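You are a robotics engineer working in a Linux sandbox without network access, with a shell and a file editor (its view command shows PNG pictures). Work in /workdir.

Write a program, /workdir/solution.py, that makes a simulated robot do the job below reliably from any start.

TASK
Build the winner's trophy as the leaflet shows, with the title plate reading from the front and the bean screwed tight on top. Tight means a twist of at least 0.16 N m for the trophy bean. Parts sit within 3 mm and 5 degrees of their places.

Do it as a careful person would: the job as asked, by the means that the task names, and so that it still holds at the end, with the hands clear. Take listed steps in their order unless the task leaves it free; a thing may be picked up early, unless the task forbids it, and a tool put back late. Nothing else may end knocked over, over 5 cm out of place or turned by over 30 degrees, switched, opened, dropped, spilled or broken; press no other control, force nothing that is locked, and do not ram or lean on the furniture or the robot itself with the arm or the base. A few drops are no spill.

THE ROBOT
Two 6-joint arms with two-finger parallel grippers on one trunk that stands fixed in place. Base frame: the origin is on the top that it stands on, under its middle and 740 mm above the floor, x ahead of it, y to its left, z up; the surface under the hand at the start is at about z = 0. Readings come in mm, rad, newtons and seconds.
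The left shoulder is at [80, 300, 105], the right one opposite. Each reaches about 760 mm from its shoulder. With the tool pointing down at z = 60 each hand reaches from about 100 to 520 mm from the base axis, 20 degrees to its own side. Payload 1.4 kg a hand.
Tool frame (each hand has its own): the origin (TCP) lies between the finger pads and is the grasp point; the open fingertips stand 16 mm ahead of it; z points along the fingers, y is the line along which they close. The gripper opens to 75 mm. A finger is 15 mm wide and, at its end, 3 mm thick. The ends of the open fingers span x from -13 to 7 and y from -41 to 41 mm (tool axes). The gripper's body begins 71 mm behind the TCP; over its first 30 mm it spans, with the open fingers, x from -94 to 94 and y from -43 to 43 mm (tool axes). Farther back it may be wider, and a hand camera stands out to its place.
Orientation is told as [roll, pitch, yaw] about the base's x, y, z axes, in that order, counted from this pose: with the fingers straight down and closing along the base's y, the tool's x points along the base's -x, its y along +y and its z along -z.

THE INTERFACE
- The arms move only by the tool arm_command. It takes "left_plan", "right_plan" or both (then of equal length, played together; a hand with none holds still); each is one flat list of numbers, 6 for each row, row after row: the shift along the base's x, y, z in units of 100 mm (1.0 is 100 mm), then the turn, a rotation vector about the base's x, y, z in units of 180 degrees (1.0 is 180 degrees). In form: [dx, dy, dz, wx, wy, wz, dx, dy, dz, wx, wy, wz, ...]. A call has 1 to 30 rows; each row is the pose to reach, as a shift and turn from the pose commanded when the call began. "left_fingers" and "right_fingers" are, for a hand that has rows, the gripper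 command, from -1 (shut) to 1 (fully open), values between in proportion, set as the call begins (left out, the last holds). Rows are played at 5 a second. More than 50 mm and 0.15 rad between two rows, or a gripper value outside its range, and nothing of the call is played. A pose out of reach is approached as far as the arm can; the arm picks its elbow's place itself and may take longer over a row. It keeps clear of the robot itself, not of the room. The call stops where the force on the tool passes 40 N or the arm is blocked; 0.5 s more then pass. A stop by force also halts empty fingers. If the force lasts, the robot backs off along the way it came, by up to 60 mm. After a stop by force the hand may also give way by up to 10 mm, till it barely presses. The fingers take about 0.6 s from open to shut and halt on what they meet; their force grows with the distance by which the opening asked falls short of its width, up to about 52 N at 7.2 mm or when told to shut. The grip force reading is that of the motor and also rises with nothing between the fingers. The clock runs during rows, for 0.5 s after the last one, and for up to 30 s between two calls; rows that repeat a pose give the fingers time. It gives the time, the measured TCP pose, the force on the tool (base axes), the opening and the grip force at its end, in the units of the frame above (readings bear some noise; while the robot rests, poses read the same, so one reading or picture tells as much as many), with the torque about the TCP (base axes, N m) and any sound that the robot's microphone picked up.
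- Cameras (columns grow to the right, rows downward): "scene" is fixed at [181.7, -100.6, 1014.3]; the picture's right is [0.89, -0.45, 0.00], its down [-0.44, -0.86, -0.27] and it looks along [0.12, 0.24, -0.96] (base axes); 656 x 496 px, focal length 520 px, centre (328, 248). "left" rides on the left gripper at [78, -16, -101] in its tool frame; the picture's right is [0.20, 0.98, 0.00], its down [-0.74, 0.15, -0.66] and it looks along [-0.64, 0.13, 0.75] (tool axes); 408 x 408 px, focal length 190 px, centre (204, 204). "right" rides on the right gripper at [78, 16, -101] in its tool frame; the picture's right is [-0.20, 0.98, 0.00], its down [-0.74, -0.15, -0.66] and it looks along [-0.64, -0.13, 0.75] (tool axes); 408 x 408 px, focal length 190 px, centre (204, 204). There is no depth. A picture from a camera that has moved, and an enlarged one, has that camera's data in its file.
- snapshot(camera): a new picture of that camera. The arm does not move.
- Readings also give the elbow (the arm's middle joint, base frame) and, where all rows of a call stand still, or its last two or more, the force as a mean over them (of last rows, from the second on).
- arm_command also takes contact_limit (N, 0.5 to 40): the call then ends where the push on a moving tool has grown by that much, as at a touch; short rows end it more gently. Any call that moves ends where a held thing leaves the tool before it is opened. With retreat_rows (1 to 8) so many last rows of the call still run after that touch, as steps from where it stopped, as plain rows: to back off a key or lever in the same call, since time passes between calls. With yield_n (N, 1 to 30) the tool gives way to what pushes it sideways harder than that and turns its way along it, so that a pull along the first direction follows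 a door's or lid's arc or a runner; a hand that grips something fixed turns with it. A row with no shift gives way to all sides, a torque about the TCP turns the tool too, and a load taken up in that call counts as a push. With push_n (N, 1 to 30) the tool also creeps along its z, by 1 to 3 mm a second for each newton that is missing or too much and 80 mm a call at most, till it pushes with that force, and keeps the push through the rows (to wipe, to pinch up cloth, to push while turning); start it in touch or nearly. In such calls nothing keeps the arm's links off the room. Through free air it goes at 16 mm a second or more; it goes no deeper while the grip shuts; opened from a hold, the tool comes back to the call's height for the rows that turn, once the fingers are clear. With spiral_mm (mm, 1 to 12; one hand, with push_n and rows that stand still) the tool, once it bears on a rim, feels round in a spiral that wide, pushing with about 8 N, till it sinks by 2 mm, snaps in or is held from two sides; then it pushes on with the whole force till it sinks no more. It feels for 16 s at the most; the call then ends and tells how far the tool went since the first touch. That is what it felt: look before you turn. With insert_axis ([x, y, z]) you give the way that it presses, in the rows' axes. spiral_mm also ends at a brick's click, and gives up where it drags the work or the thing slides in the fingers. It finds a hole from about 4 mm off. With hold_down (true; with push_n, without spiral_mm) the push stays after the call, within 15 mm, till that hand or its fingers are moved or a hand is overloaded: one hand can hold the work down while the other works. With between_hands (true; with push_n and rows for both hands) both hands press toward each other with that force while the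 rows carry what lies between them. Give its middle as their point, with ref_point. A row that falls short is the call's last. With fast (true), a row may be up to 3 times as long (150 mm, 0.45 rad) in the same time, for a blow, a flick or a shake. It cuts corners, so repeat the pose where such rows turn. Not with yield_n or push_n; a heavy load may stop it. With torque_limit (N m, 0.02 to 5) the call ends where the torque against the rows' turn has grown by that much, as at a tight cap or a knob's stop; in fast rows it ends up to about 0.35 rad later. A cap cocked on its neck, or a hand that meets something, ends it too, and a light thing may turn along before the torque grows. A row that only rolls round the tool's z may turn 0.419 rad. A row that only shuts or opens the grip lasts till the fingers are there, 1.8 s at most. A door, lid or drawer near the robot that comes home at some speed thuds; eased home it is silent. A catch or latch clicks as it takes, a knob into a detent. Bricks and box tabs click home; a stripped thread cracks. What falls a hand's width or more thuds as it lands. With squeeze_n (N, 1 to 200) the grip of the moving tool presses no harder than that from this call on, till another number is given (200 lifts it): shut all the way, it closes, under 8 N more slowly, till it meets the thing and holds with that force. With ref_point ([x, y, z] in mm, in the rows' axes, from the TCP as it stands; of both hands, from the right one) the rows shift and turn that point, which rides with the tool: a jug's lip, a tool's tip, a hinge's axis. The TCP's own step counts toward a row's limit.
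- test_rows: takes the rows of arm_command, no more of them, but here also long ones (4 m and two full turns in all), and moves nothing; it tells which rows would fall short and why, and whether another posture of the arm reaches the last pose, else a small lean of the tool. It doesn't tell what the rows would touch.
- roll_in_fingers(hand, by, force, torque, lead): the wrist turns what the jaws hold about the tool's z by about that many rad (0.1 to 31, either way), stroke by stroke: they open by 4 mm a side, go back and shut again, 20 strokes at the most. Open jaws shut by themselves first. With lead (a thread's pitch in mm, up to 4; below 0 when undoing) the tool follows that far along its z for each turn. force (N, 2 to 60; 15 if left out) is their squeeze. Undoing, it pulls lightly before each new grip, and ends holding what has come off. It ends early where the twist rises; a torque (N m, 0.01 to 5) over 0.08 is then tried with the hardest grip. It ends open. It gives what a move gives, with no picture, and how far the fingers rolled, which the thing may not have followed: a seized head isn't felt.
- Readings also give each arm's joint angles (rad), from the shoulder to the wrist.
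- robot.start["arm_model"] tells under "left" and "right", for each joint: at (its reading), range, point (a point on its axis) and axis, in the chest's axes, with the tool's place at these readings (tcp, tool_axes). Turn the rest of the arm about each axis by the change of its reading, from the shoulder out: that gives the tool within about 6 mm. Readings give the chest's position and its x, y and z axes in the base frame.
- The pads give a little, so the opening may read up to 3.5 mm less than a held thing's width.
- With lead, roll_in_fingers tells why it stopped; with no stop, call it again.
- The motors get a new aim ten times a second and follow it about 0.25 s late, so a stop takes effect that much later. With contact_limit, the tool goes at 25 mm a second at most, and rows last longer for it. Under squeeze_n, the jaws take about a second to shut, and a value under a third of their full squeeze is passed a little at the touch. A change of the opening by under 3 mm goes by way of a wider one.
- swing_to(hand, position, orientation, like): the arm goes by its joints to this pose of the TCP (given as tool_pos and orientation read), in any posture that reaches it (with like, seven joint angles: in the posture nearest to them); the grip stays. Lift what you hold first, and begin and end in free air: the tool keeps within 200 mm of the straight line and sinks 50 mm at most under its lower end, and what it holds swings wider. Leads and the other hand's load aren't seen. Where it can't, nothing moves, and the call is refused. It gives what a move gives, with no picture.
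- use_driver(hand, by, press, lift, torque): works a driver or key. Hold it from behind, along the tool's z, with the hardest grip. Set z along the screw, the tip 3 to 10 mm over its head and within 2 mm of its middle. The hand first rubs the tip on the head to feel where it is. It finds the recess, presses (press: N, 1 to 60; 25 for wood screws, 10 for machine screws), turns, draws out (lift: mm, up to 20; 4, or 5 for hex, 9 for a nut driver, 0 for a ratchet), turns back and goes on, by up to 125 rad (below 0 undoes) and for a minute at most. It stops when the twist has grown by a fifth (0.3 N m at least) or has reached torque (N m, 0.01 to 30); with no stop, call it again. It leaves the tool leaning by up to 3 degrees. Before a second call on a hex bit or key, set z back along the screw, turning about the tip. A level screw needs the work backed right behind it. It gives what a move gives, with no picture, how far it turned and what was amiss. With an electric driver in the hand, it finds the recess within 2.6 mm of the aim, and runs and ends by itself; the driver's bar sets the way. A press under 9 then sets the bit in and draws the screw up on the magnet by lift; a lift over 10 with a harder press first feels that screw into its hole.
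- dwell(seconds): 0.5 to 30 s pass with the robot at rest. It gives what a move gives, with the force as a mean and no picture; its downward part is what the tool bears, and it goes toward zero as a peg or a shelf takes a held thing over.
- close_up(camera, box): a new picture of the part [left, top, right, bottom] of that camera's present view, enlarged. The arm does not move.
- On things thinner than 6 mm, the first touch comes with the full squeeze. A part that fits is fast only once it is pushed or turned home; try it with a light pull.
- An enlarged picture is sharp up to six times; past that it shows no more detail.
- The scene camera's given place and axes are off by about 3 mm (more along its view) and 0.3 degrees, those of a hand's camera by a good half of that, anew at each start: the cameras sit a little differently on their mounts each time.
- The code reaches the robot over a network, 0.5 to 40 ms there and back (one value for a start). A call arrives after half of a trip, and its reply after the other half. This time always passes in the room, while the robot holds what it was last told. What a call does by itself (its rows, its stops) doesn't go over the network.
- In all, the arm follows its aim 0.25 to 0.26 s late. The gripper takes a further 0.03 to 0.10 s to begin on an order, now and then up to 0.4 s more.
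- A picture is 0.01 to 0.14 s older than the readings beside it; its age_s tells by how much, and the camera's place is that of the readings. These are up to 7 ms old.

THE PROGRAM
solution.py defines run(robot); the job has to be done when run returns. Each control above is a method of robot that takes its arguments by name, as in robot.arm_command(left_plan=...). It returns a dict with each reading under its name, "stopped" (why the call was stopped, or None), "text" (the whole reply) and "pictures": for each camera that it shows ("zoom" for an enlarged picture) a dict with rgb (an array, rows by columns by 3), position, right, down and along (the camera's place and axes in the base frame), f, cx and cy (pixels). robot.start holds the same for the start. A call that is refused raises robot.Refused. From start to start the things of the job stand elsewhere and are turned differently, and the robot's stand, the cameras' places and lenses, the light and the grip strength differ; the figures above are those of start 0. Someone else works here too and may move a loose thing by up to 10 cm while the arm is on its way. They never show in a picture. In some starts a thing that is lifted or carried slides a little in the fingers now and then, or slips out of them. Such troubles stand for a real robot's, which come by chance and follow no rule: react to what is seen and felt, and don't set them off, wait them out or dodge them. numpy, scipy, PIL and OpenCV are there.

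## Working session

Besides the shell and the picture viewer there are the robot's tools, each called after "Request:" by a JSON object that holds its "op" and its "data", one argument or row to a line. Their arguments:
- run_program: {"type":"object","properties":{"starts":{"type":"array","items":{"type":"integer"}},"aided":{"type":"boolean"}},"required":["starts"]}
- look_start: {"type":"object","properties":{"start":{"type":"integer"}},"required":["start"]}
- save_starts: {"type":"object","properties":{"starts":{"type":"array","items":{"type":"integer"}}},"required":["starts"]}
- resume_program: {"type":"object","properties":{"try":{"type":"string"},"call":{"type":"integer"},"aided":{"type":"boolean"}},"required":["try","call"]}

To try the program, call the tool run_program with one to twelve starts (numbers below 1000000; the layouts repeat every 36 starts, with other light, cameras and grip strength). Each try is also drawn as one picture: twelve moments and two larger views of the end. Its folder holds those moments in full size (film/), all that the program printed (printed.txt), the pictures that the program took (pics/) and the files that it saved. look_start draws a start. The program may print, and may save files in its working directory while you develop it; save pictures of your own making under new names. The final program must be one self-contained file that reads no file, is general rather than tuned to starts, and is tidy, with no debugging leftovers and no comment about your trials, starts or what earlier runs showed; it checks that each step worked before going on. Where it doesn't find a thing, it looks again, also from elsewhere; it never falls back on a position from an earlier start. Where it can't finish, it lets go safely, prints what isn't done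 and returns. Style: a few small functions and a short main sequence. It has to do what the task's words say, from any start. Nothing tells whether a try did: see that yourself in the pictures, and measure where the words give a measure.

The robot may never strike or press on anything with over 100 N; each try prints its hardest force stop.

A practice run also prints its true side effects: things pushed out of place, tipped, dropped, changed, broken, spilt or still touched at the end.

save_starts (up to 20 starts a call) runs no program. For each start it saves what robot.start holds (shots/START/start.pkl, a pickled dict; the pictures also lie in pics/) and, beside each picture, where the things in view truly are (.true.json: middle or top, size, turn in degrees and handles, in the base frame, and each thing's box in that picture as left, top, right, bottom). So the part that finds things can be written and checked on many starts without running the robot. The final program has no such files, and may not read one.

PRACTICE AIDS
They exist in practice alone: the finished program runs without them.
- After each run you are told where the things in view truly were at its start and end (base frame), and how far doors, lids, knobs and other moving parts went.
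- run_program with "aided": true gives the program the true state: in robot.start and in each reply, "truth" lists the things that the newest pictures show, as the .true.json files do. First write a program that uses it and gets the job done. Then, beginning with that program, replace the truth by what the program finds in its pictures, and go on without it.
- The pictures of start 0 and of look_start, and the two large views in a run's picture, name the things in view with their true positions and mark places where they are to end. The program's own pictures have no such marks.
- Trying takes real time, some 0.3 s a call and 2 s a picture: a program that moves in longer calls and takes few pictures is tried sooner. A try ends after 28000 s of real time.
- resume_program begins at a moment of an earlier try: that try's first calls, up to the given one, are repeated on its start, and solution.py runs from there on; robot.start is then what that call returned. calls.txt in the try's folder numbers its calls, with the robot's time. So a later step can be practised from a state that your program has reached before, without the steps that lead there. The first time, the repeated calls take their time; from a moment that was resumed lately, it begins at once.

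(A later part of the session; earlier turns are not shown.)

```bash
cd /workdir && cat src/g_motion.py src/h_views.py
```

```text
# ---------------------------------------------------------------- moving

class Trouble(Exception):
    """A step did not work out."""


class NoWay(Trouble):
    """A move was not begun, for want of room."""


class NotFound(Trouble):
    """A thing was looked for from everywhere."""


FLOOR = (block((-900, 1200), (-1200, 1200), (-50, 0)), np.eye(4))
SELF_MARGIN = 14.0  # the robot keeps this much room round its own parts
MOUNTS = [(solid, np.eye(4)) for solid in SOLIDS["stand"][:2] + [block((23, 100), (y - 103, y + 103), (0, 35)) for y in (-300, 300)]]


class Space:
    """Tells how far an arm, with what it holds, stays from everything else.

    The other arm is taken where it is, or at all the postures given.
    """

    def __init__(self, world, hand, opening=None, ignore=(), load=None, floor=None, others=(None,)):
        self.world, self.hand = world, hand
        self.opening = world.opening[hand] if opening is None else opening
        load = {name: inv(world.frame(hand)) @ world.frame(name) for name in world.things(hand)} if load is None else load
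        self.load = [(solid, grip) for name, grip in load.items() for solid in SOLIDS[name]]
        self.fixed = world.bodies(name for name in world.things() if name not in (*ignore, *load))
        self.other = [body for joints in others for body in world.arm_bodies(OTHER[hand], joints)]
        self.floor = [] if floor is None else [(FLOOR[0], pose(floor * Z))]

    def room(self, joints, enough=40.0):
        frames = self.world.links(self.hand, joints)
        hand = hand_bodies(self.hand, frames[6], self.opening) + [(s, frames[6] @ grip) for s, grip in self.load]
        links = link_bodies(frames)
        wrist_out = (frames[5] - frames[0])[:2, 3] @ frames[0][:2, 0]  # the arm cannot be steered over its first axis
        enough = clearance(hand + links[1:], self.fixed, min(enough, wrist_out - 40))
        enough = clearance(hand + links[3:], self.floor, enough)
        enough = clearance(hand + links[1:], self.other, enough + SELF_MARGIN) - SELF_MARGIN
        return clearance(hand, links[:2] + MOUNTS, enough + SELF_MARGIN / 2) - SELF_MARGIN / 2

    def route(self, start, goal, margin):
        """Corners of a free way between two postures, from two trees that grow toward each other. None if it fails.

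        The way keeps the margin, except close to an end that has less room itself.
        """
        ends = [(end, self.room(end) - 2) for end in (start, goal)]

        def free(joints):
            needed = min(margin, *(room + 1.5 * margin * norm(joints - end) for end, room in ends))
            return self.room(joints, needed + 1) > needed

        def open_way(a, b):
            count = int(np.abs(b - a) @ (560, 560, 480, 260, 200, 140) / 30) + 1
            return all(free(a + (b - a) * t) for t in np.random.default_rng(0).permutation(count + 1) / count)

        def shortened(way):
            if len(way) < 3:
                return way
            skip = next(i for i in range(len(way) - 1, 0, -1) if i == 1 or open_way(way[0], way[i]))
            return way[:1] + shortened(way[skip:])

        chance, trees = np.random.default_rng(0), [[[start]], [[goal]]]
        high = np.array([0, -0.25, 1.5, 0.9, 0, 0])
        for count in range(250):
            grown, other = trees[count % 2], trees[1 - count % 2]
            way = grown[0]
            if count:
                aim = start + (goal - start) * chance.random(6)
                aim += (high - aim) * chance.random() * (0, 1, 1, 1, 1, 1) + chance.normal(0, 0.1 + count / 400, 6)
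                way = min(grown, key=lambda w: norm(w[-1] - aim))
                aim = way[-1] + (np.clip(aim, LOW + 0.05, HIGH - 0.05) - way[-1]) * chance.uniform(0.3, 1)
                if not open_way(way[-1], aim):
                    continue
                way = way + [aim]
                grown.append(way)
            rest = min(other, key=lambda w: norm(w[-1] - way[-1]))
            if open_way(way[-1], rest[-1]):
                return shortened((way + rest[::-1])[::-1 if count % 2 else 1])
        return None


def lowest_safe(world):
    """How low a hand may travel: above the loose parts, or above the rod as long as a tall thing is not found."""
    return 50 if world.found >= {"plinth", "leaflet"} else 240


def in_steps(hand, start, end):
    """Postures from start (left out) to end, each within one row of the one before."""
    tools = [chain(hand, start + (end - start) * t)[6] for t in np.linspace(0, 1, 6)]
    pace = max(max(norm((a - b)[:3, 3]) / 40, norm(turn_of(a @ inv(b))) / 0.125) for a, b in zip(tools, tools[1:]))
    count = int(5 * pace) + 1
    return [start + (end - start) * t for t in np.arange(1, count + 1) / count]


class Drive:
    """What an arm was last told, which way its joints were going, and how far they hang under their commands."""

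    def __init__(self, world, hand):
        self.aim, self.command = world.joints[hand], chain(hand, world.motors[hand])[6]
        self.lead, self.sag = np.zeros(6), np.zeros(6)


class Rig:
    """The robot, moved and read through the filter."""

    def __init__(self, robot):
        self.robot, self.reply, self.world = robot, robot.start, World(robot.start)
        self.drives = {hand: Drive(self.world, hand) for hand in SIDE}
        self.lenses = {name: View(self.world, name, picture) for name, picture in robot.start["pictures"].items()}

    def call(self, control, **arguments):
        try:
            reply = getattr(self.robot, control)(**arguments)
        except self.robot.Refused as refusal:
            raise Trouble(f"{control} was refused: {refusal}") from refusal
        if "left_tool_pos" in reply:
            self.reply = reply
            self.world.read(reply)
        return reply

    def play(self, hand, way, touching=False, **options):
        """Runs through joint postures, leading each joint by its friction. Tells whether a torque limit ended it.

        The joints are soft: where a move may touch something, aiming past it makes a gentle push.
        """
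        world, drive = self.world, self.drives[hand]
        start = last = drive.aim if touching else world.joints[hand]
        postures = [joints for a, b in zip([start, *way], way) for joints in in_steps(hand, a, b)]
        while postures:
            origin, tools = drive.command, []
            while postures and len(tools) < 27:
                joints = postures.pop(0)
                change = np.where(abs(way[-1] - start) + abs(joints - start) > 0.004, joints - last, 0)
                drive.lead, drive.aim, last = np.clip(drive.lead + change / 0.0015, -1, 1), joints, joints
                command = chain(hand, joints + drive.sag + drive.lead * (FRICTION + BACKLASH))[6]
                tools, drive.command = tools + between(drive.command, command, 48, 0.145), command
                world.follow(hand, np.where(abs(joints - way[-1]) > 0.012, joints, world.motors[hand]))
            rows = [np.r_[(tool - origin)[:3, 3] / 100, turn_of(tool @ inv(origin)) / pi] for tool in tools + tools[-1:]]
            reply = self.call("arm_command", **{hand + "_plan": np.ravel(rows).tolist()}, **options)
            stopped = reply["stopped"] or next((key for key in reply if "out of reach" in key), None)
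            if stopped:
                self.drives[hand] = Drive(world, hand)
                if "torque_limit" in options and "torque" in stopped:
                    return True
                raise Trouble(f"the {hand} arm was stopped: {stopped}")
        if not touching:
            lag = np.clip(last + drive.lead * BACKLASH - world.motors[hand], -0.04, 0.04)
            drive.sag += lag * min(0.35 + 3 * norm(last - start), 0.8)
        return False

    def line(self, hand, *tools, step=25.0, touching=False, **options):
        """Moves the tool along straight lines."""
        starts = [self.world.links(hand, self.drives[hand].aim if touching else None)[6], *tools]
        postures = [self.world.solve(hand, tool, 0.0) for a, b in zip(starts, tools) for tool in between(a, b, step, 0.12)]
        if any(joints is None for joints in postures):
            raise Trouble(f"the {hand} arm cannot reach along its way")
        return self.play(hand, postures, touching, **options)

    def travel(self, hand, goal, **options):
        """Moves to a posture by a way that keeps clear of everything and well above the loose parts."""
        if goal is None:
            raise Trouble(f"the {hand} arm cannot reach its goal")
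        start, space = self.world.joints[hand], Space(self.world, hand, floor=lowest_safe(self.world))
        if np.abs(goal - start).max() < 0.02 and not options:
            return
        way = space.route(start, goal, 24.0) or space.route(start, goal, 12.0)
        if way is None:
            raise NoWay(f"the {hand} arm finds no free way")
        self.play(hand, way[1:], **options)

    def fingers(self, hand, opening, squeeze=200):
        self.play(hand, [self.drives[hand].aim] * (6 if opening == 0 else 2), touching=True,
                  squeeze_n=squeeze, **{hand + "_fingers": min(opening / 37.5 - 1, 1)})

    def view(self, camera, point=None, radius=0.0):
        """A new picture; with a point, enlarged round it. None if that is out of the camera's field."""
        if point is None:
            return View(self.world, camera, self.call("snapshot", camera=camera)["pictures"][camera])
        lens = self.lenses[camera]
        pixel, depth = lens.project(point)
        if depth < 30 or not lens.within(pixel):
            return None
        half = lens.size / 2 * np.clip(2 * radius * lens.focal / depth / lens.size.min(), 1 / 6, 1)
        middle = np.clip(pixel, half, lens.size - half)
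        box = [int(round(value)) for value in (*(middle - half), *(middle + half))]
        return View(self.world, camera, self.call("close_up", camera=camera, box=box)["pictures"]["zoom"])

    def measure(self, camera, name, spot=None, radius=None, also=(), needed=0.6):
        """Takes a close look at a thing, or at a spot on it. Gives those of it and the things named that fit."""
        points = np.vstack([solid.points for solid in SOLIDS[name]])
        middle = (points.min(0) + points.max(0)) / 2
        point = carry(self.world.frame(name), middle if spot is None else spot)
        doubt = np.sqrt(np.linalg.eigvalsh(self.world.doubt(name, camera + " camera", point))[1])
        view = self.view(camera, point, (radius or 1.15 * norm(points - middle, axis=1).max()) + 3 * doubt + 3)
        return {thing for thing in (name, *also) if view and fit(view, thing, needed) >= needed}


# ---------------------------------------------------------------- looking for things

HIGH_VIEW, LOW_VIEW = (-0.39, 1.565, 1.42, 0, 0), (-0.36, 1.92, 1.405, 0, 0)  # postures, but for the swing


def rest_posture(hand):
    return np.array([0.6 * SIDE[hand], -0.3, 1.4, 1.0, 0, 0])


def bearing(hand, point):
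    return atan2(point[1] - 300 * SIDE[hand], point[0] - 60)


def lookouts(world, hand, point, distances, tilts, others=(None,)):
    """Free postures from which the hand's camera has a clear sight of the point, best first."""
    space, mount = Space(world, hand, floor=lowest_safe(world), others=others), world.tree[hand + " camera"][1][:3, 3]
    screens = world.bodies(n for n in ("leaflet", "stand") if n in world.tree) + world.arm_bodies(OTHER[hand], others[0])
    for swing, distance, tilt in itertools.product((0, 20, -20, 40, -40, 65, -65, 90, -90), distances, tilts):
        axes = pointing(bearing(hand, point) + radians(swing), radians(tilt))
        tool = pose(point - carry(axes, mount + distance * np.array([-0.26, 0.1 * SIDE[hand], 0.96]))) @ axes
        joints = world.solve(hand, tool, 0.06)
        if joints is not None and space.room(joints) > 18 and not hidden(carry(tool, mount), point[None], screens, 0)[0]:
            yield joints


def rise(rig, hand):
    """From wherever the hand starts, straight up and then back to a high posture."""
    tool = rig.world.frame(hand)
    heading = bearing(hand, tool[:3, 3])
    back = -30 * np.array([np.cos(heading), np.sin(heading), 0]) * (norm(tool[:2, 3] - (60, 300 * SIDE[hand])) > 300)
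    rig.line(hand, pose((*(tool[:3, 3] + back)[:2], 270)) @ pointing(heading, radians(45)))


def calibrate(rig, hand):
    """Finds how the camera sits on its mount, from the open fingertips."""
    rig.world.put("fingertips", hand, pose(), spread(0.05, 0.05))
    rig.measure(hand, "fingertips", (0, 0, 10), 46)
    del rig.world.tree["fingertips"]


def look_round(rig, camera):
    """Takes a close look at all that stands out in a camera's picture. Gives the names of the things recognised."""
    wide = rig.view(camera)
    segments, looked_at = Segments(wide), []
    for patch in segments.patches:
        if any(old[patch].mean() > 0.5 and (name or patch.sum() > 0.6 * old.sum()) for old, name in looked_at):
            continue
        if any(segments.guesses(patch)):
            pixels = np.argwhere(patch)[:, ::-1] + 0.5
            point = wide.ground(pixels.mean(0, keepdims=True))[0]
            radius = (1.5 * np.abs(pixels - pixels.mean(0)).max() + 4) * wide.project(point)[1] / wide.focal
            view = rig.view(camera, point, radius)
            looked_at.append((patch, view and recognise(view, point)))
    return {name for _, name in looked_at if name}


def stations():
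    """Cameras and postures that together show the whole table. A camera without a posture looks as it stands."""
    yield from ((camera, None) for camera in ("scene", *SIDE))
    for folded, swings in ((HIGH_VIEW, (-10, 35, -45)), (LOW_VIEW, (-80, -25, 30, 85, -110)), (HIGH_VIEW, (80, 10, -80))):
        for swing, hand in itertools.product(swings, SIDE):
            yield hand, np.r_[radians(swing) * SIDE[hand], folded]
        yield "scene", None


def closer_look(world, point, count):
    """A camera and a posture for a look down on a point, another for each count."""
    hands = sorted(SIDE, key=lambda hand: -SIDE[hand] * point[1])[::-1 if count % 2 else 1]
    choices = ((hand, joints) for hand in hands for joints in lookouts(world, hand, point, (260, 330, 420), (15, 35, 0)))
    return next(itertools.islice(choices, 9 * (count // 2), None), ("scene", None))


def visit(rig, hand, posture):
    """Goes to a posture if there is room for that, and tells whether it did."""
    if Space(rig.world, hand, floor=lowest_safe(rig.world)).room(posture) < 10:
        return False
    with contextlib.suppress(NoWay):
        rig.travel(hand, posture)
        return True
    return False


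def search(rig, wanted):
    """Looks from more and more places till the wanted things are all found. Hunches are followed first."""
    world, tour, visits = rig.world, stations(), collections.Counter()
    while missing := [name for name in wanted if name not in world.found]:
        hunch = next((name for name in missing if name in world.hunches and visits[name] < 5), None)
        if hunch:
            camera, posture = closer_look(world, world.hunches.pop(hunch)[1], visits[hunch])
            visits[hunch] += 1
        else:
            camera, posture = next(tour, (None, None))
        note('search',missing,hunch,camera,posture)
        if camera is None:
            raise NotFound(f"not found: {', '.join(missing)}")
        if posture is None or not world.things(camera) and visit(rig, camera, posture):
            look_round(rig, camera)


def survey(rig):
    """Finds all things, and lets each hand's camera take its bearings from the plinth and the rod."""
    world = rig.world
    look_round(rig, "scene")
    for hand in SIDE:
        calibrate(rig, hand)
        rise(rig, hand)
    for hand in SIDE:
        rig.play(hand, [np.r_[radians(-55) * SIDE[hand], HIGH_VIEW]])
        look_round(rig, hand)
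    search(rig, TINTS)
    for hand in SIDE:
        rig.travel(hand, rest_posture(hand))
    for hand in SIDE:
        for spot, radius, distances, tilts in (((0, 0, 80), 150, (330, 300, 360), (30, 45, 20)),
                                               ((ROD_X, 0, ROD_TOP - 15), 40, (260, 230, 300, 350), (60, 45, 75, 30))):
            point = carry(world.frame("plinth"), spot)
            rig.travel(hand, next(lookouts(world, hand, point, distances, tilts), rest_posture(hand)))
            rig.measure(hand, "plinth", spot, radius)
```

```bash
cd /workdir && cat src/i_plans.py src/j_steps.py
```

```text
# ---------------------------------------------------------------- planning grips

# The width between the fingers, and how high the fingertips stay above the part's base.
GRIPS = dict(foot=(56, 1.8), column=(34, 6), collar=(42, 1.8), stem=(26, 2.5), saucer=(28, 13.5), cup=(57, 22),
             lid=(24, 9), bean=(23, 22), plate=(3, 22))
SEAT = dict(zip(ORDER + ["bean"], PLINTH_TOP + np.cumsum([0] + [HEIGHT[name] for name in ORDER])), plate=PLINTH_TOP)
MOUTH = dict(dict.fromkeys(SEAT, ROD_TOP), plate=51.0)  # where a part begins to go on or in
FINAL_YAW = dict(plate=0.0, cup=radians(-89))  # tightening the bean drags the cup on a little
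STEEP = radians(57)  # from this tilt on, the rod passes the palm
SWINGS = np.radians([0, 15, -15, 30, -30, 45, -45, 60, -60, 75, -75, 90, -90, 105, -105, 120, -120, 135, -135])


def opening_for(name):
    return min(GRIPS[name][0] + (30 if name == "bean" else 22), 75)


def grip_on(name, heading, tilt):
    """The tool in the part's frame."""
    side = (-1 if tilt < 0 else 1, 1, 1)
    return pose(GRIPS[name][1] * Z, heading * Z) @ pose(-2.5 * X * side) @ pointing(0, tilt) @ pose(-CORNER * side)


def heading_of(tool):
    return atan2(-tool[0, 1], tool[1, 1])


def tilt_of(tool):
    return atan2(-tool[2, 0], -tool[2, 2])


def over(world, name, height, yaw=0.0):
    """A part's frame at some height on the upright line through its place."""
    return world.frame("plinth") @ pose((SLOT_X if name == "plate" else ROD_X, 0, height), yaw * Z)


def least_room(space, tools):
    """The least clearance over these tool poses; below zero if one is out of reach."""
    postures = [space.world.solve(space.hand, tool, 0.05) for tool in tools]
    if any(joints is None for joints in postures):
        return -99.0
    return min(space.room(joints, 20.0) for joints in postures)


def working_space(world, hand, name):
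    """The room for a hand at the trophy, where its fingers may come close to the parts below."""
    close = [part for part in ORDER if SEAT[part] < SEAT[name]] + ["lid"] * (name == "cup")
    return Space(world, hand, GRIPS[name][0] + 12, [name, *close], {}, -5, [rest_posture(OTHER[hand])])


def leaned(name, grip, tilt):
    """The grip after the hand has pivoted about its pads to another tilt."""
    pads = pose((GRIPS[name][1] + 5) * Z, heading_of(grip) * Z)
    return pads @ pose(turn=(tilt_of(grip) - tilt) * Y) @ inv(pads) @ grip


def way_down(world, hand, name, grip, yaw):
    """Heights and grips that take a part down to its place, as far as the hand has room."""
    space, way, height = working_space(world, hand, name), [], MOUTH[name] + 22
    while True:
        if height < MOUTH[name] - 45 and SEAT[name] + GRIPS[name][1] < ROD_TOP - 80 and tilt_of(grip) < STEEP - 0.01:
            turned = leaned(name, grip, STEEP)
            if least_room(space, [over(world, name, way[-1][0], yaw) @ turned]) > 8:
                grip = turned
                way.append((way[-1][0], grip))
        if least_room(space, [over(world, name, max(height, PLINTH_TOP + 7), yaw) @ grip]) < 7:
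            return way
        way.append((height, grip))
        if height == SEAT[name]:
            return way
        height = max(height - 14, SEAT[name])


def best_way_down(world, hand, name, grip):
    """The cost, the part's turn and the way with which the hand gets it closest to its place."""
    line, best = over(world, name, 0), (np.inf, None, [])
    swings = dict(plate=[], bean=np.radians(range(48, -1, -6))).get(name, SWINGS[:11])
    yaws = [bearing(hand, line[:3, 3]) + swing - heading_of(line @ grip) for swing in swings]
    for yaw in ([FINAL_YAW[name]] if name in FINAL_YAW else []) + yaws:
        way = way_down(world, hand, name, grip, yaw)
        if way and way[-1][0] <= max(MOUTH[name] - 35, SEAT[name]):
            cost = way[-1][0] - SEAT[name] + 25 * (yaw != FINAL_YAW.get(name, yaw))
            if cost < best[0] - 5:
                best = cost, yaw, way
            if way[-1][0] == SEAT[name]:
                break
    return best


def headings_on(name, base):
    """Headings of the hand, in the part's frame, at which the fingers find a good hold."""
    if name in ("plate", "bean"):
        return [pi / 2, -pi / 2] if name == "plate" else [0, pi, 0.5, -0.5, pi + 0.5, pi - 0.5, pi / 2, -pi / 2]
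    return [heading for heading in base + SWINGS if name != "cup" or abs(np.sin(heading)) < 0.82]


def failed_before(world, hand, tool):
    """Whether the hand has gone for a part in nearly this pose twice already."""
    return sum(other == hand and norm((tool - old)[:3, 3]) < 25 and norm(turn_of(inv(old) @ tool)) < 0.3
               for other, old in world.grasps) > 1


def grips_at(world, hand, name, tilt):
    """Rooms and grips with which the hand can take the part from where it stands, the roomiest first."""
    frame = world.frame(name)
    space = Space(world, hand, opening_for(name), [name] + ["rest"] * (name == "plate"), {}, None, [rest_posture(OTHER[hand])])
    grips = [grip_on(name, heading, tilt) for heading in headings_on(name, bearing(hand, frame[:3, 3]) - yaw_of(frame))]
    grips = [grip for grip in grips if not failed_before(world, hand, frame @ grip)]
    rooms = [least_room(space, [raised(frame @ grip, height) for height in (0, 70)]) for grip in grips]
    return [(rooms[i], grips[i]) for i in np.argsort(np.negative(rooms), kind="stable") if rooms[i] > 3]


def best_plan(world, name):
    """The hand and the grip with which a part is best taken from where it stands."""
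    plans = []
    tilts = (10, 20, 30, 0) if name == "plate" else (35, 28, 42, 22, 15, 0, -15, -24, -30)
    for hand, (rank, tilt) in itertools.product(SIDE, enumerate(tilts)):
        price = 3 * rank + abs(norm(world.frame(name)[:2, 3] - (60, 300 * SIDE[hand])) - 300) / 100
        if plans and min(plan[0] for plan in plans) < price:
            continue
        for room, grip in grips_at(world, hand, name, radians(tilt))[:None if name in FINAL_YAW else 1]:
            cost = best_way_down(world, hand, name, grip)[0]
            plans.append((price + 20 - room + 20 / room - 1 + min(cost, 200), hand, grip))
    if not plans:
        raise Trouble(f"no hand can take the {name}")
    return min(plans, key=lambda plan: plan[0])[1:]


def best_hand(world, name):
    """The least cost at which a part goes into its place from a well-chosen grip, and the hand for that."""
    return min((best_way_down(world, hand, name, grip_on(name, 0, radians(35)))[0], hand) for hand in SIDE)


def good_spot(world, hand, name, grip):
    """A free spot where this hand can stand a part down, to be taken well by the best hand for it, or by this one."""
    here, tried = world.frame(name)[:3, 3], copy.deepcopy(world)
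    space = Space(world, hand, opening_for(name), [name], {}, None, [rest_posture(OTHER[hand])])
    points = sorted(corners(range(120, 460, 35), range(-490, 500, 35), (0,)), key=lambda point: norm(point - here))
    for taker, point, swing in itertools.product((best_hand(world, name)[1], hand), points, (0, 0.5, -0.5)):
        place = pose(point, (bearing(hand, point) + swing - heading_of(grip)) * Z)
        tried.put(name, None, place, spread(0, 0))
        if (clearance(tried.bodies([name]), space.fixed) > 30
                and least_room(space, [raised(place @ grip, height) for height in (0, 70)]) > 10
                and any(room > 10 for room, _ in grips_at(tried, taker, name, radians(35)))):
            return place
    raise Trouble(f"there is no free spot for the {name}")


def standoff(world, hand, tool):
    """A pose behind this one, along the fingers or, where the wrist would run out, flatter."""
    behind = [pose(carry(pointing(heading_of(tool), tilt), -distance * Z)) @ raised(tool, 3)
              for distance in (60, 45, 30) for tilt in np.linspace(tilt_of(tool), pi / 2, 6)]
    return next((pose_ for pose_ in behind if world.solve(hand, pose_, 0.05) is not None), behind[0])


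def swing_range(world, hand, name, tilt):
    """The least and the greatest heading, in the plinth's frame, at which a hand can hold a part on the rod."""
    space, line = working_space(world, hand, name), over(world, name, 0)
    middle, heights = bearing(hand, line[:3, 3]) - yaw_of(line), (SEAT[name], SEAT[name] + 9)

    def free(heading):
        tools = [over(world, name, z) @ grip_on(name, heading, tilt) for z in heights]
        return least_room(space, tools + [standoff(world, hand, tools[0])] * (name == "cup")) > 8

    return [[middle, *itertools.takewhile(free, middle + sign * np.radians(range(3, 90, 3)))][-1] for sign in (-1, 1)]


def best_stroke(world, angle):
    """The hand, its tilt, heading and turn that take the cup farthest through this angle, clear of the handle."""
    strokes = []
    for hand, tilt in itertools.product(SIDE, np.radians([40, 55])):
        low, high = swing_range(world, hand, "cup", tilt)
        for heading in np.linspace(low, high, 25):
            turn = np.clip(heading + angle, low, high) - heading
            if abs(np.sin(heading - turn_in_place(world, "cup"))) < 0.78:
                cost = abs(angle - turn) + 0.02 * (abs(2 * heading + turn - low - high) + low - high + tilt)
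                strokes.append((cost, hand, tilt, heading, turn))
    if not strokes:
        raise Trouble("no hand can turn the cup")
    return min(strokes)[1:]


# ---------------------------------------------------------------- handling one part

SQUEEZE = 35
IN_FINGERS = spread((1.0, 0.3, 1.0), (0.6, 1.5, 0.6))


def grip_of(world, name):
    return inv(world.frame(name)) @ world.frame(world.parent(name))


def miss(world, name):
    """Where the part's base is, counted from the mouth of its place."""
    return carry(inv(over(world, name, MOUTH[name])), world.frame(name)[:3, 3])


def book_held(world, hand, name, held):
    """A held part can slide and pivot along the pads, and a round one can spin, but it cannot leave their plane."""
    spin = spread(0, (0, 0, 3 * (name != "plate")))
    world.found.add(name)
    world.put(name, hand, held, np.c_[adjoint(inv(held)) * IN_FINGERS, spin])


def height_of(world, name):
    return MOUTH[name] + miss(world, name)[2]


def turn_in_place(world, name):
    return yaw_of(inv(world.frame("plinth")) @ world.frame(name))


def book_placed(world, name):
    height = np.clip(height_of(world, name), SEAT[name], SEAT[name] + 6 * (name == "bean"))
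    place = inv(world.frame("plinth")) @ over(world, name, height, 0 if name == "plate" else turn_in_place(world, name))
    world.put(name, "plinth", place, spread((0.4, 0.5, 0.8), (1, 1, 0.3) if name == "plate" else (0.3, 0.3, 3)))


def holds(world, hand, name):
    width = GRIPS[name][0]
    return max(width - 6, 1.2) < world.opening[hand] < width + (11 if name == "bean" else 4)


def close_on(rig, hand, name, grip, squeeze=SQUEEZE):
    """Shuts the fingers, which centre the part between them."""
    world = rig.world
    off = inv(world.frame(hand)) @ world.frame(name) @ grip
    rig.fingers(hand, 0, squeeze)
    note('closed',name,'%.1f'%world.opening[hand],off[:3,3],turn_of(off)*57.3,force(rig,hand))
    if not holds(world, hand, name):
        raise Trouble(f"the fingers did not get the {name}")
    book_held(world, hand, name, pose(off[:3, 3] * (1, 0, 1), turn_of(off) * Y) @ inv(grip))


def make_way(rig, hand, tools):
    """Sends the other hand to rest if it is near where this one is to work."""
    world, other = rig.world, OTHER[hand]
    if least_room(Space(world, hand, 75, ignore=world.things(), load={}), tools) < 15:
        rig.travel(other, rest_posture(other))


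def watch(rig, hand, name, work=()):
    """Brings a hand to where its camera sees the mouth of a part's place, clear of the other hand and of its work."""
    world = rig.world
    point = over(world, name, MOUTH[name] - 5)[:3, 3]
    tilts = (30, 45, 15) if name == "plate" else (60, 45, 75, 30)
    others = [None] + [world.solve(OTHER[hand], tool, -0.2) for tool in work]
    rig.travel(hand, next(lookouts(world, hand, point, (260, 230, 300, 350), tilts, others), rest_posture(hand)))


def see_standing(rig, hand, name):
    """Checks through the hand's camera that a loose part is still where it was."""
    loose = rig.world.parent(name) or name
    if loose not in rig.measure(hand, loose, also={name} - {loose}, needed=0.5):
        lose(rig.world, loose)
        raise Trouble(f"the {loose} is not where it was")


def take(rig, hand, name, grip):
    world, over_top = rig.world, max(14, HEIGHT[name] - GRIPS[name][1] + 6)
    world.grasps.append((hand, world.frame(name) @ grip))
    make_way(rig, hand, [raised(world.frame(name) @ grip, height) for height in (0, 70)])
    rig.travel(hand, world.solve(hand, raised(world.frame(name) @ grip, 70)),
               squeeze_n=200, **{hand + "_fingers": opening_for(name) / 37.5 - 1})
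    world.loosen(world.parent(name) or name, spread((1, 1, 0), (0, 0, 0.5)))
    see_standing(rig, hand, name)
    for _ in range(3):
        rig.line(hand, raised(world.frame(name) @ grip, over_top), step=15)
        see_standing(rig, hand, name)
        if norm((world.frame(hand) - world.frame(name) @ grip)[:2, 3]) < 4:
            break
    rig.line(hand, raised(world.frame(name) @ grip, 10), step=8)
    rig.line(hand, world.frame(name) @ grip, step=2.5, touching=True)
    close_on(rig, hand, name, grip)
    rig.line(hand, raised(world.frame(hand), 25), step=8, touching=True)
    rig.line(hand, raised(world.frame(hand), 45))


def stand_down(rig, hand, name):
    """Stands a held part on the table, at a spot from which it can be taken well."""
    world = rig.world
    place = good_spot(world, hand, name, grip_of(world, name))
    note('stand down',name,place[:3,3])
    make_way(rig, hand, [raised(place @ grip_of(world, name), height) for height in (0, 70)])
    rig.travel(hand, world.solve(hand, raised(place @ grip_of(world, name), 70)))
    world.loosen(name, world.give[name])
    rig.measure(hand, name)
    rig.line(hand, raised(place @ grip_of(world, name), 14), step=15)
    rig.line(hand, raised(place @ grip_of(world, name), -4), step=2.5, touching=True)
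    frame = world.frame(name)
    world.put(name, None, pose(frame[:3, 3] * (1, 1, 0), yaw_of(frame) * Z), spread((4, 4, 0.1), (0.1, 0.1, 3)))
    rig.fingers(hand, opening_for(name))
    rig.line(hand, raised(world.frame(hand), 70), step=12)
    see_standing(rig, hand, name)


def look_at_mouth(rig, hand, name):
    """Both cameras measure the held part against the rod or the slot, allowing for more and more of a slide."""
    world = rig.world
    spot = (SLOT_X, 0, 60) if name == "plate" else (ROD_X, 0, ROD_TOP)
    radius = dict(plate=58, saucer=48, cup=55, lid=42, bean=50).get(name, 36)
    below = dict(lid=["cup"], bean=["lid"]).get(name, [])
    for slide in (0, 3, 8):
        world.loosen(name, slide * world.give[name])
        seen = {thing for camera in (OTHER[hand], hand)
                for thing in rig.measure(camera, "plinth", spot, radius + 2 * slide, below + [name], 0.5)}
        note('seen',seen,miss(rig.world,name),'sd',np.sqrt(np.diag(rig.world.doubt(name,'plinth',rig.world.frame(name)[:3,3]))),'in hand',rig.world.state[rig.world.slots[name]]*[1,1,1,57,57,57])
        if name in seen and len(seen) > 1:
            return
    if seen <= {name}:
        lose(world, "plinth")
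        raise Trouble("the plinth is not where it was")
    raise Trouble(f"the {name} is not seen in the fingers")


def enter(rig, hand, name, yaw, work):
    """Brings a held part over its place and starts it onto the rod or into the slot."""
    world = rig.world
    depth = min(MOUTH[name] - SEAT[name], 14)
    deep = -0.8 * depth if name == "plate" else -0.7 * depth

    def at(height, shift=(0, 0, 0)):
        return pose(shift) @ over(world, name, MOUTH[name] + height, yaw) @ grip_of(world, name)

    make_way(rig, hand, work)
    rig.travel(hand, world.solve(hand, at(22)))
    watch(rig, OTHER[hand], name, work)
    world.loosen("plinth", spread((0.4, 0.4, 0), (0, 0, 0.2)))
    world.loosen(name, world.give[name])
    look_at_mouth(rig, hand, name)
    for _ in range(5):
        rig.line(hand, at(18), touching=True)
        rig.line(hand, at(5), step=2.5)
        look_at_mouth(rig, hand, name)
        if norm(miss(world, name)[:2]) > 2.8:
            continue
        rig.line(hand, at(-4), step=1.5, touching=True)
        note('at -4',miss(world,name),force(rig,hand))
        if norm(miss(world, name)[:2]) > 2.8:
            continue
        rig.line(hand, at(-depth - 4), step=2.5, touching=True)
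        note('pushed',miss(world,name),force(rig,hand))
        if name == "bean":
            return
        if miss(world, name)[2] > deep:
            circle = [min(t, 6, 2 * (4 * pi - t)) * np.array([np.cos(t), np.sin(t), 0]) for t in np.linspace(0, 4 * pi, 24)]
            rig.line(hand, *[at(-depth - 4, shift) for shift in circle], touching=True)
            note('wiggled',miss(world,name),force(rig,hand))
        world.loosen(name, world.give[name])
        look_at_mouth(rig, hand, name)
        if miss(world, name)[2] < deep and norm(miss(world, name)[:2]) < 3:
            return
    raise Trouble(f"the {name} does not go into its place")


def lower(rig, hand, name, yaw, way):
    """Follows the rod down; where the palm would meet its tip, the hand pivots on a light grip."""
    world = rig.world
    for (height, _), (next_height, _) in zip(way, way[1:]):
        if height == next_height:
            rig.line(hand, over(world, name, height, yaw) @ grip_of(world, name), step=10)
            note('before pivot',miss(world,name),force(rig,hand))
            rig.fingers(hand, 0, 6)
            grip = grip_of(world, name)
            tilts = [*np.linspace(tilt_of(grip), STEEP + 1.8 / HEIGHT[name], 6)[1:], STEEP]
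            rig.line(hand, *[over(world, name, height, yaw) @ leaned(name, grip, t) for t in tilts], touching=True)
            book_held(world, hand, name, inv(world.frame(hand)) @ over(world, name, height_of(world, name), yaw))
            note('pivoted',miss(world,name),force(rig,hand),world.opening[hand],TRUTH.get(name))
    grip = grip_of(world, name)
    rig.line(hand, over(world, name, way[-1][0] + 10, yaw) @ grip, step=10, touching=True)
    note('low',miss(world,name)+(0,0,MOUTH[name]-SEAT[name]),force(rig,hand))
    rig.line(hand, over(world, name, way[-1][0] - 2, yaw) @ grip, step=3, touching=True)
    note('seat',miss(world,name)+(0,0,MOUTH[name]-SEAT[name]),force(rig,hand))


def open_round(rig, hand, name):
    """Stops pushing and opens the fingers round a part that is in its place."""
    book_placed(rig.world, name)
    rig.play(hand, [rig.world.joints[hand]], touching=True)
    rig.fingers(hand, GRIPS[name][0] + (28 if name == "bean" else 12))


def draw_back(rig, hand):
    rig.line(hand, standoff(rig.world, hand, rig.world.frame(hand)), step=12)


def twist(rig, hand, name, angle, pace=0.115, sink=0.0, **options):
    """Turns a held part about the rod, by so many rad a row. Tells whether a torque limit ended the turn."""
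    world = rig.world
    height, yaw, grip = height_of(world, name) - sink, turn_in_place(world, name), grip_of(world, name)
    turns = np.linspace(0, angle, int(abs(angle) / pace) + 2)[1:]
    return rig.line(hand, *[over(world, name, height, yaw + turn) @ grip for turn in turns], touching=True, **options)


def swing_round(rig, hand, heading):
    """Takes the open fingers round the bean to another heading."""
    world = rig.world
    tool, line = inv(world.frame("plinth")) @ world.frame(hand), over(world, "bean", height_of(world, "bean"))
    angle = wrap(heading_of(tool) - heading)
    turns = np.linspace(angle, 0, int(abs(angle) / 0.115) + 2)[1:]
    rig.line(hand, *[line @ grip_on("bean", heading + turn, tilt_of(tool)) for turn in turns])


def reach_for(rig, hand, name, heading, tilt, work):
    """Brings the open fingers round a part on the rod, with the other hand looking on."""
    world = rig.world
    tool = over(world, name, height_of(world, name)) @ grip_on(name, heading, tilt)
    work = [over(world, name, SEAT[name]) @ grip_on(name, turned, tilt) for turned in work]
    work += [standoff(world, hand, end) for end in (tool, work[-1])]
    make_way(rig, hand, work)
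    rig.travel(hand, world.solve(hand, standoff(world, hand, tool)),
               squeeze_n=200, **{hand + "_fingers": opening_for(name) / 37.5 - 1})
    watch(rig, OTHER[hand], name, work)
    for camera in (OTHER[hand], hand):
        rig.measure(camera, name, also=["plinth"])
    rig.line(hand, over(world, name, height_of(world, name)) @ grip_on(name, heading, tilt), step=8)


def put_in_place(rig, hand, name, grip):
    """Takes a held part down the rod or into the slot, and lets it go there. The bean gets its first turn."""
    world = rig.world
    _, yaw, way = best_way_down(world, hand, name, grip)
    if not way:
        raise Trouble(f"the {hand} hand cannot bring the {name} to its place")
    note('=====',name,hand,'tilt %.0f'%(tilt_of(grip)*57.3),'ends',way[-1][0]-SEAT[name],'yaw %.0f'%(yaw*57.3))
    work = [over(world, name, height, yaw) @ held for height, held in way[::3] + way[-1:]]
    if name == "bean":
        stroke = wrap(swing_range(world, hand, name, tilt_of(grip))[0] + 0.06 - yaw - heading_of(grip))
        work += [over(world, name, SEAT[name], yaw + share * stroke) @ grip for share in (1, 0.75, 0.25, 0.5)]
    enter(rig, hand, name, yaw, work + [standoff(world, hand, work[-1])])
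    if name == "bean":
        twist(rig, hand, name, stroke, 0.06, 8)
    elif name != "plate":
        lower(rig, hand, name, yaw, way)
    open_round(rig, hand, name)
    if name == "bean":
        swing_round(rig, hand, yaw + heading_of(grip) + stroke / 2)
    draw_back(rig, hand)
```

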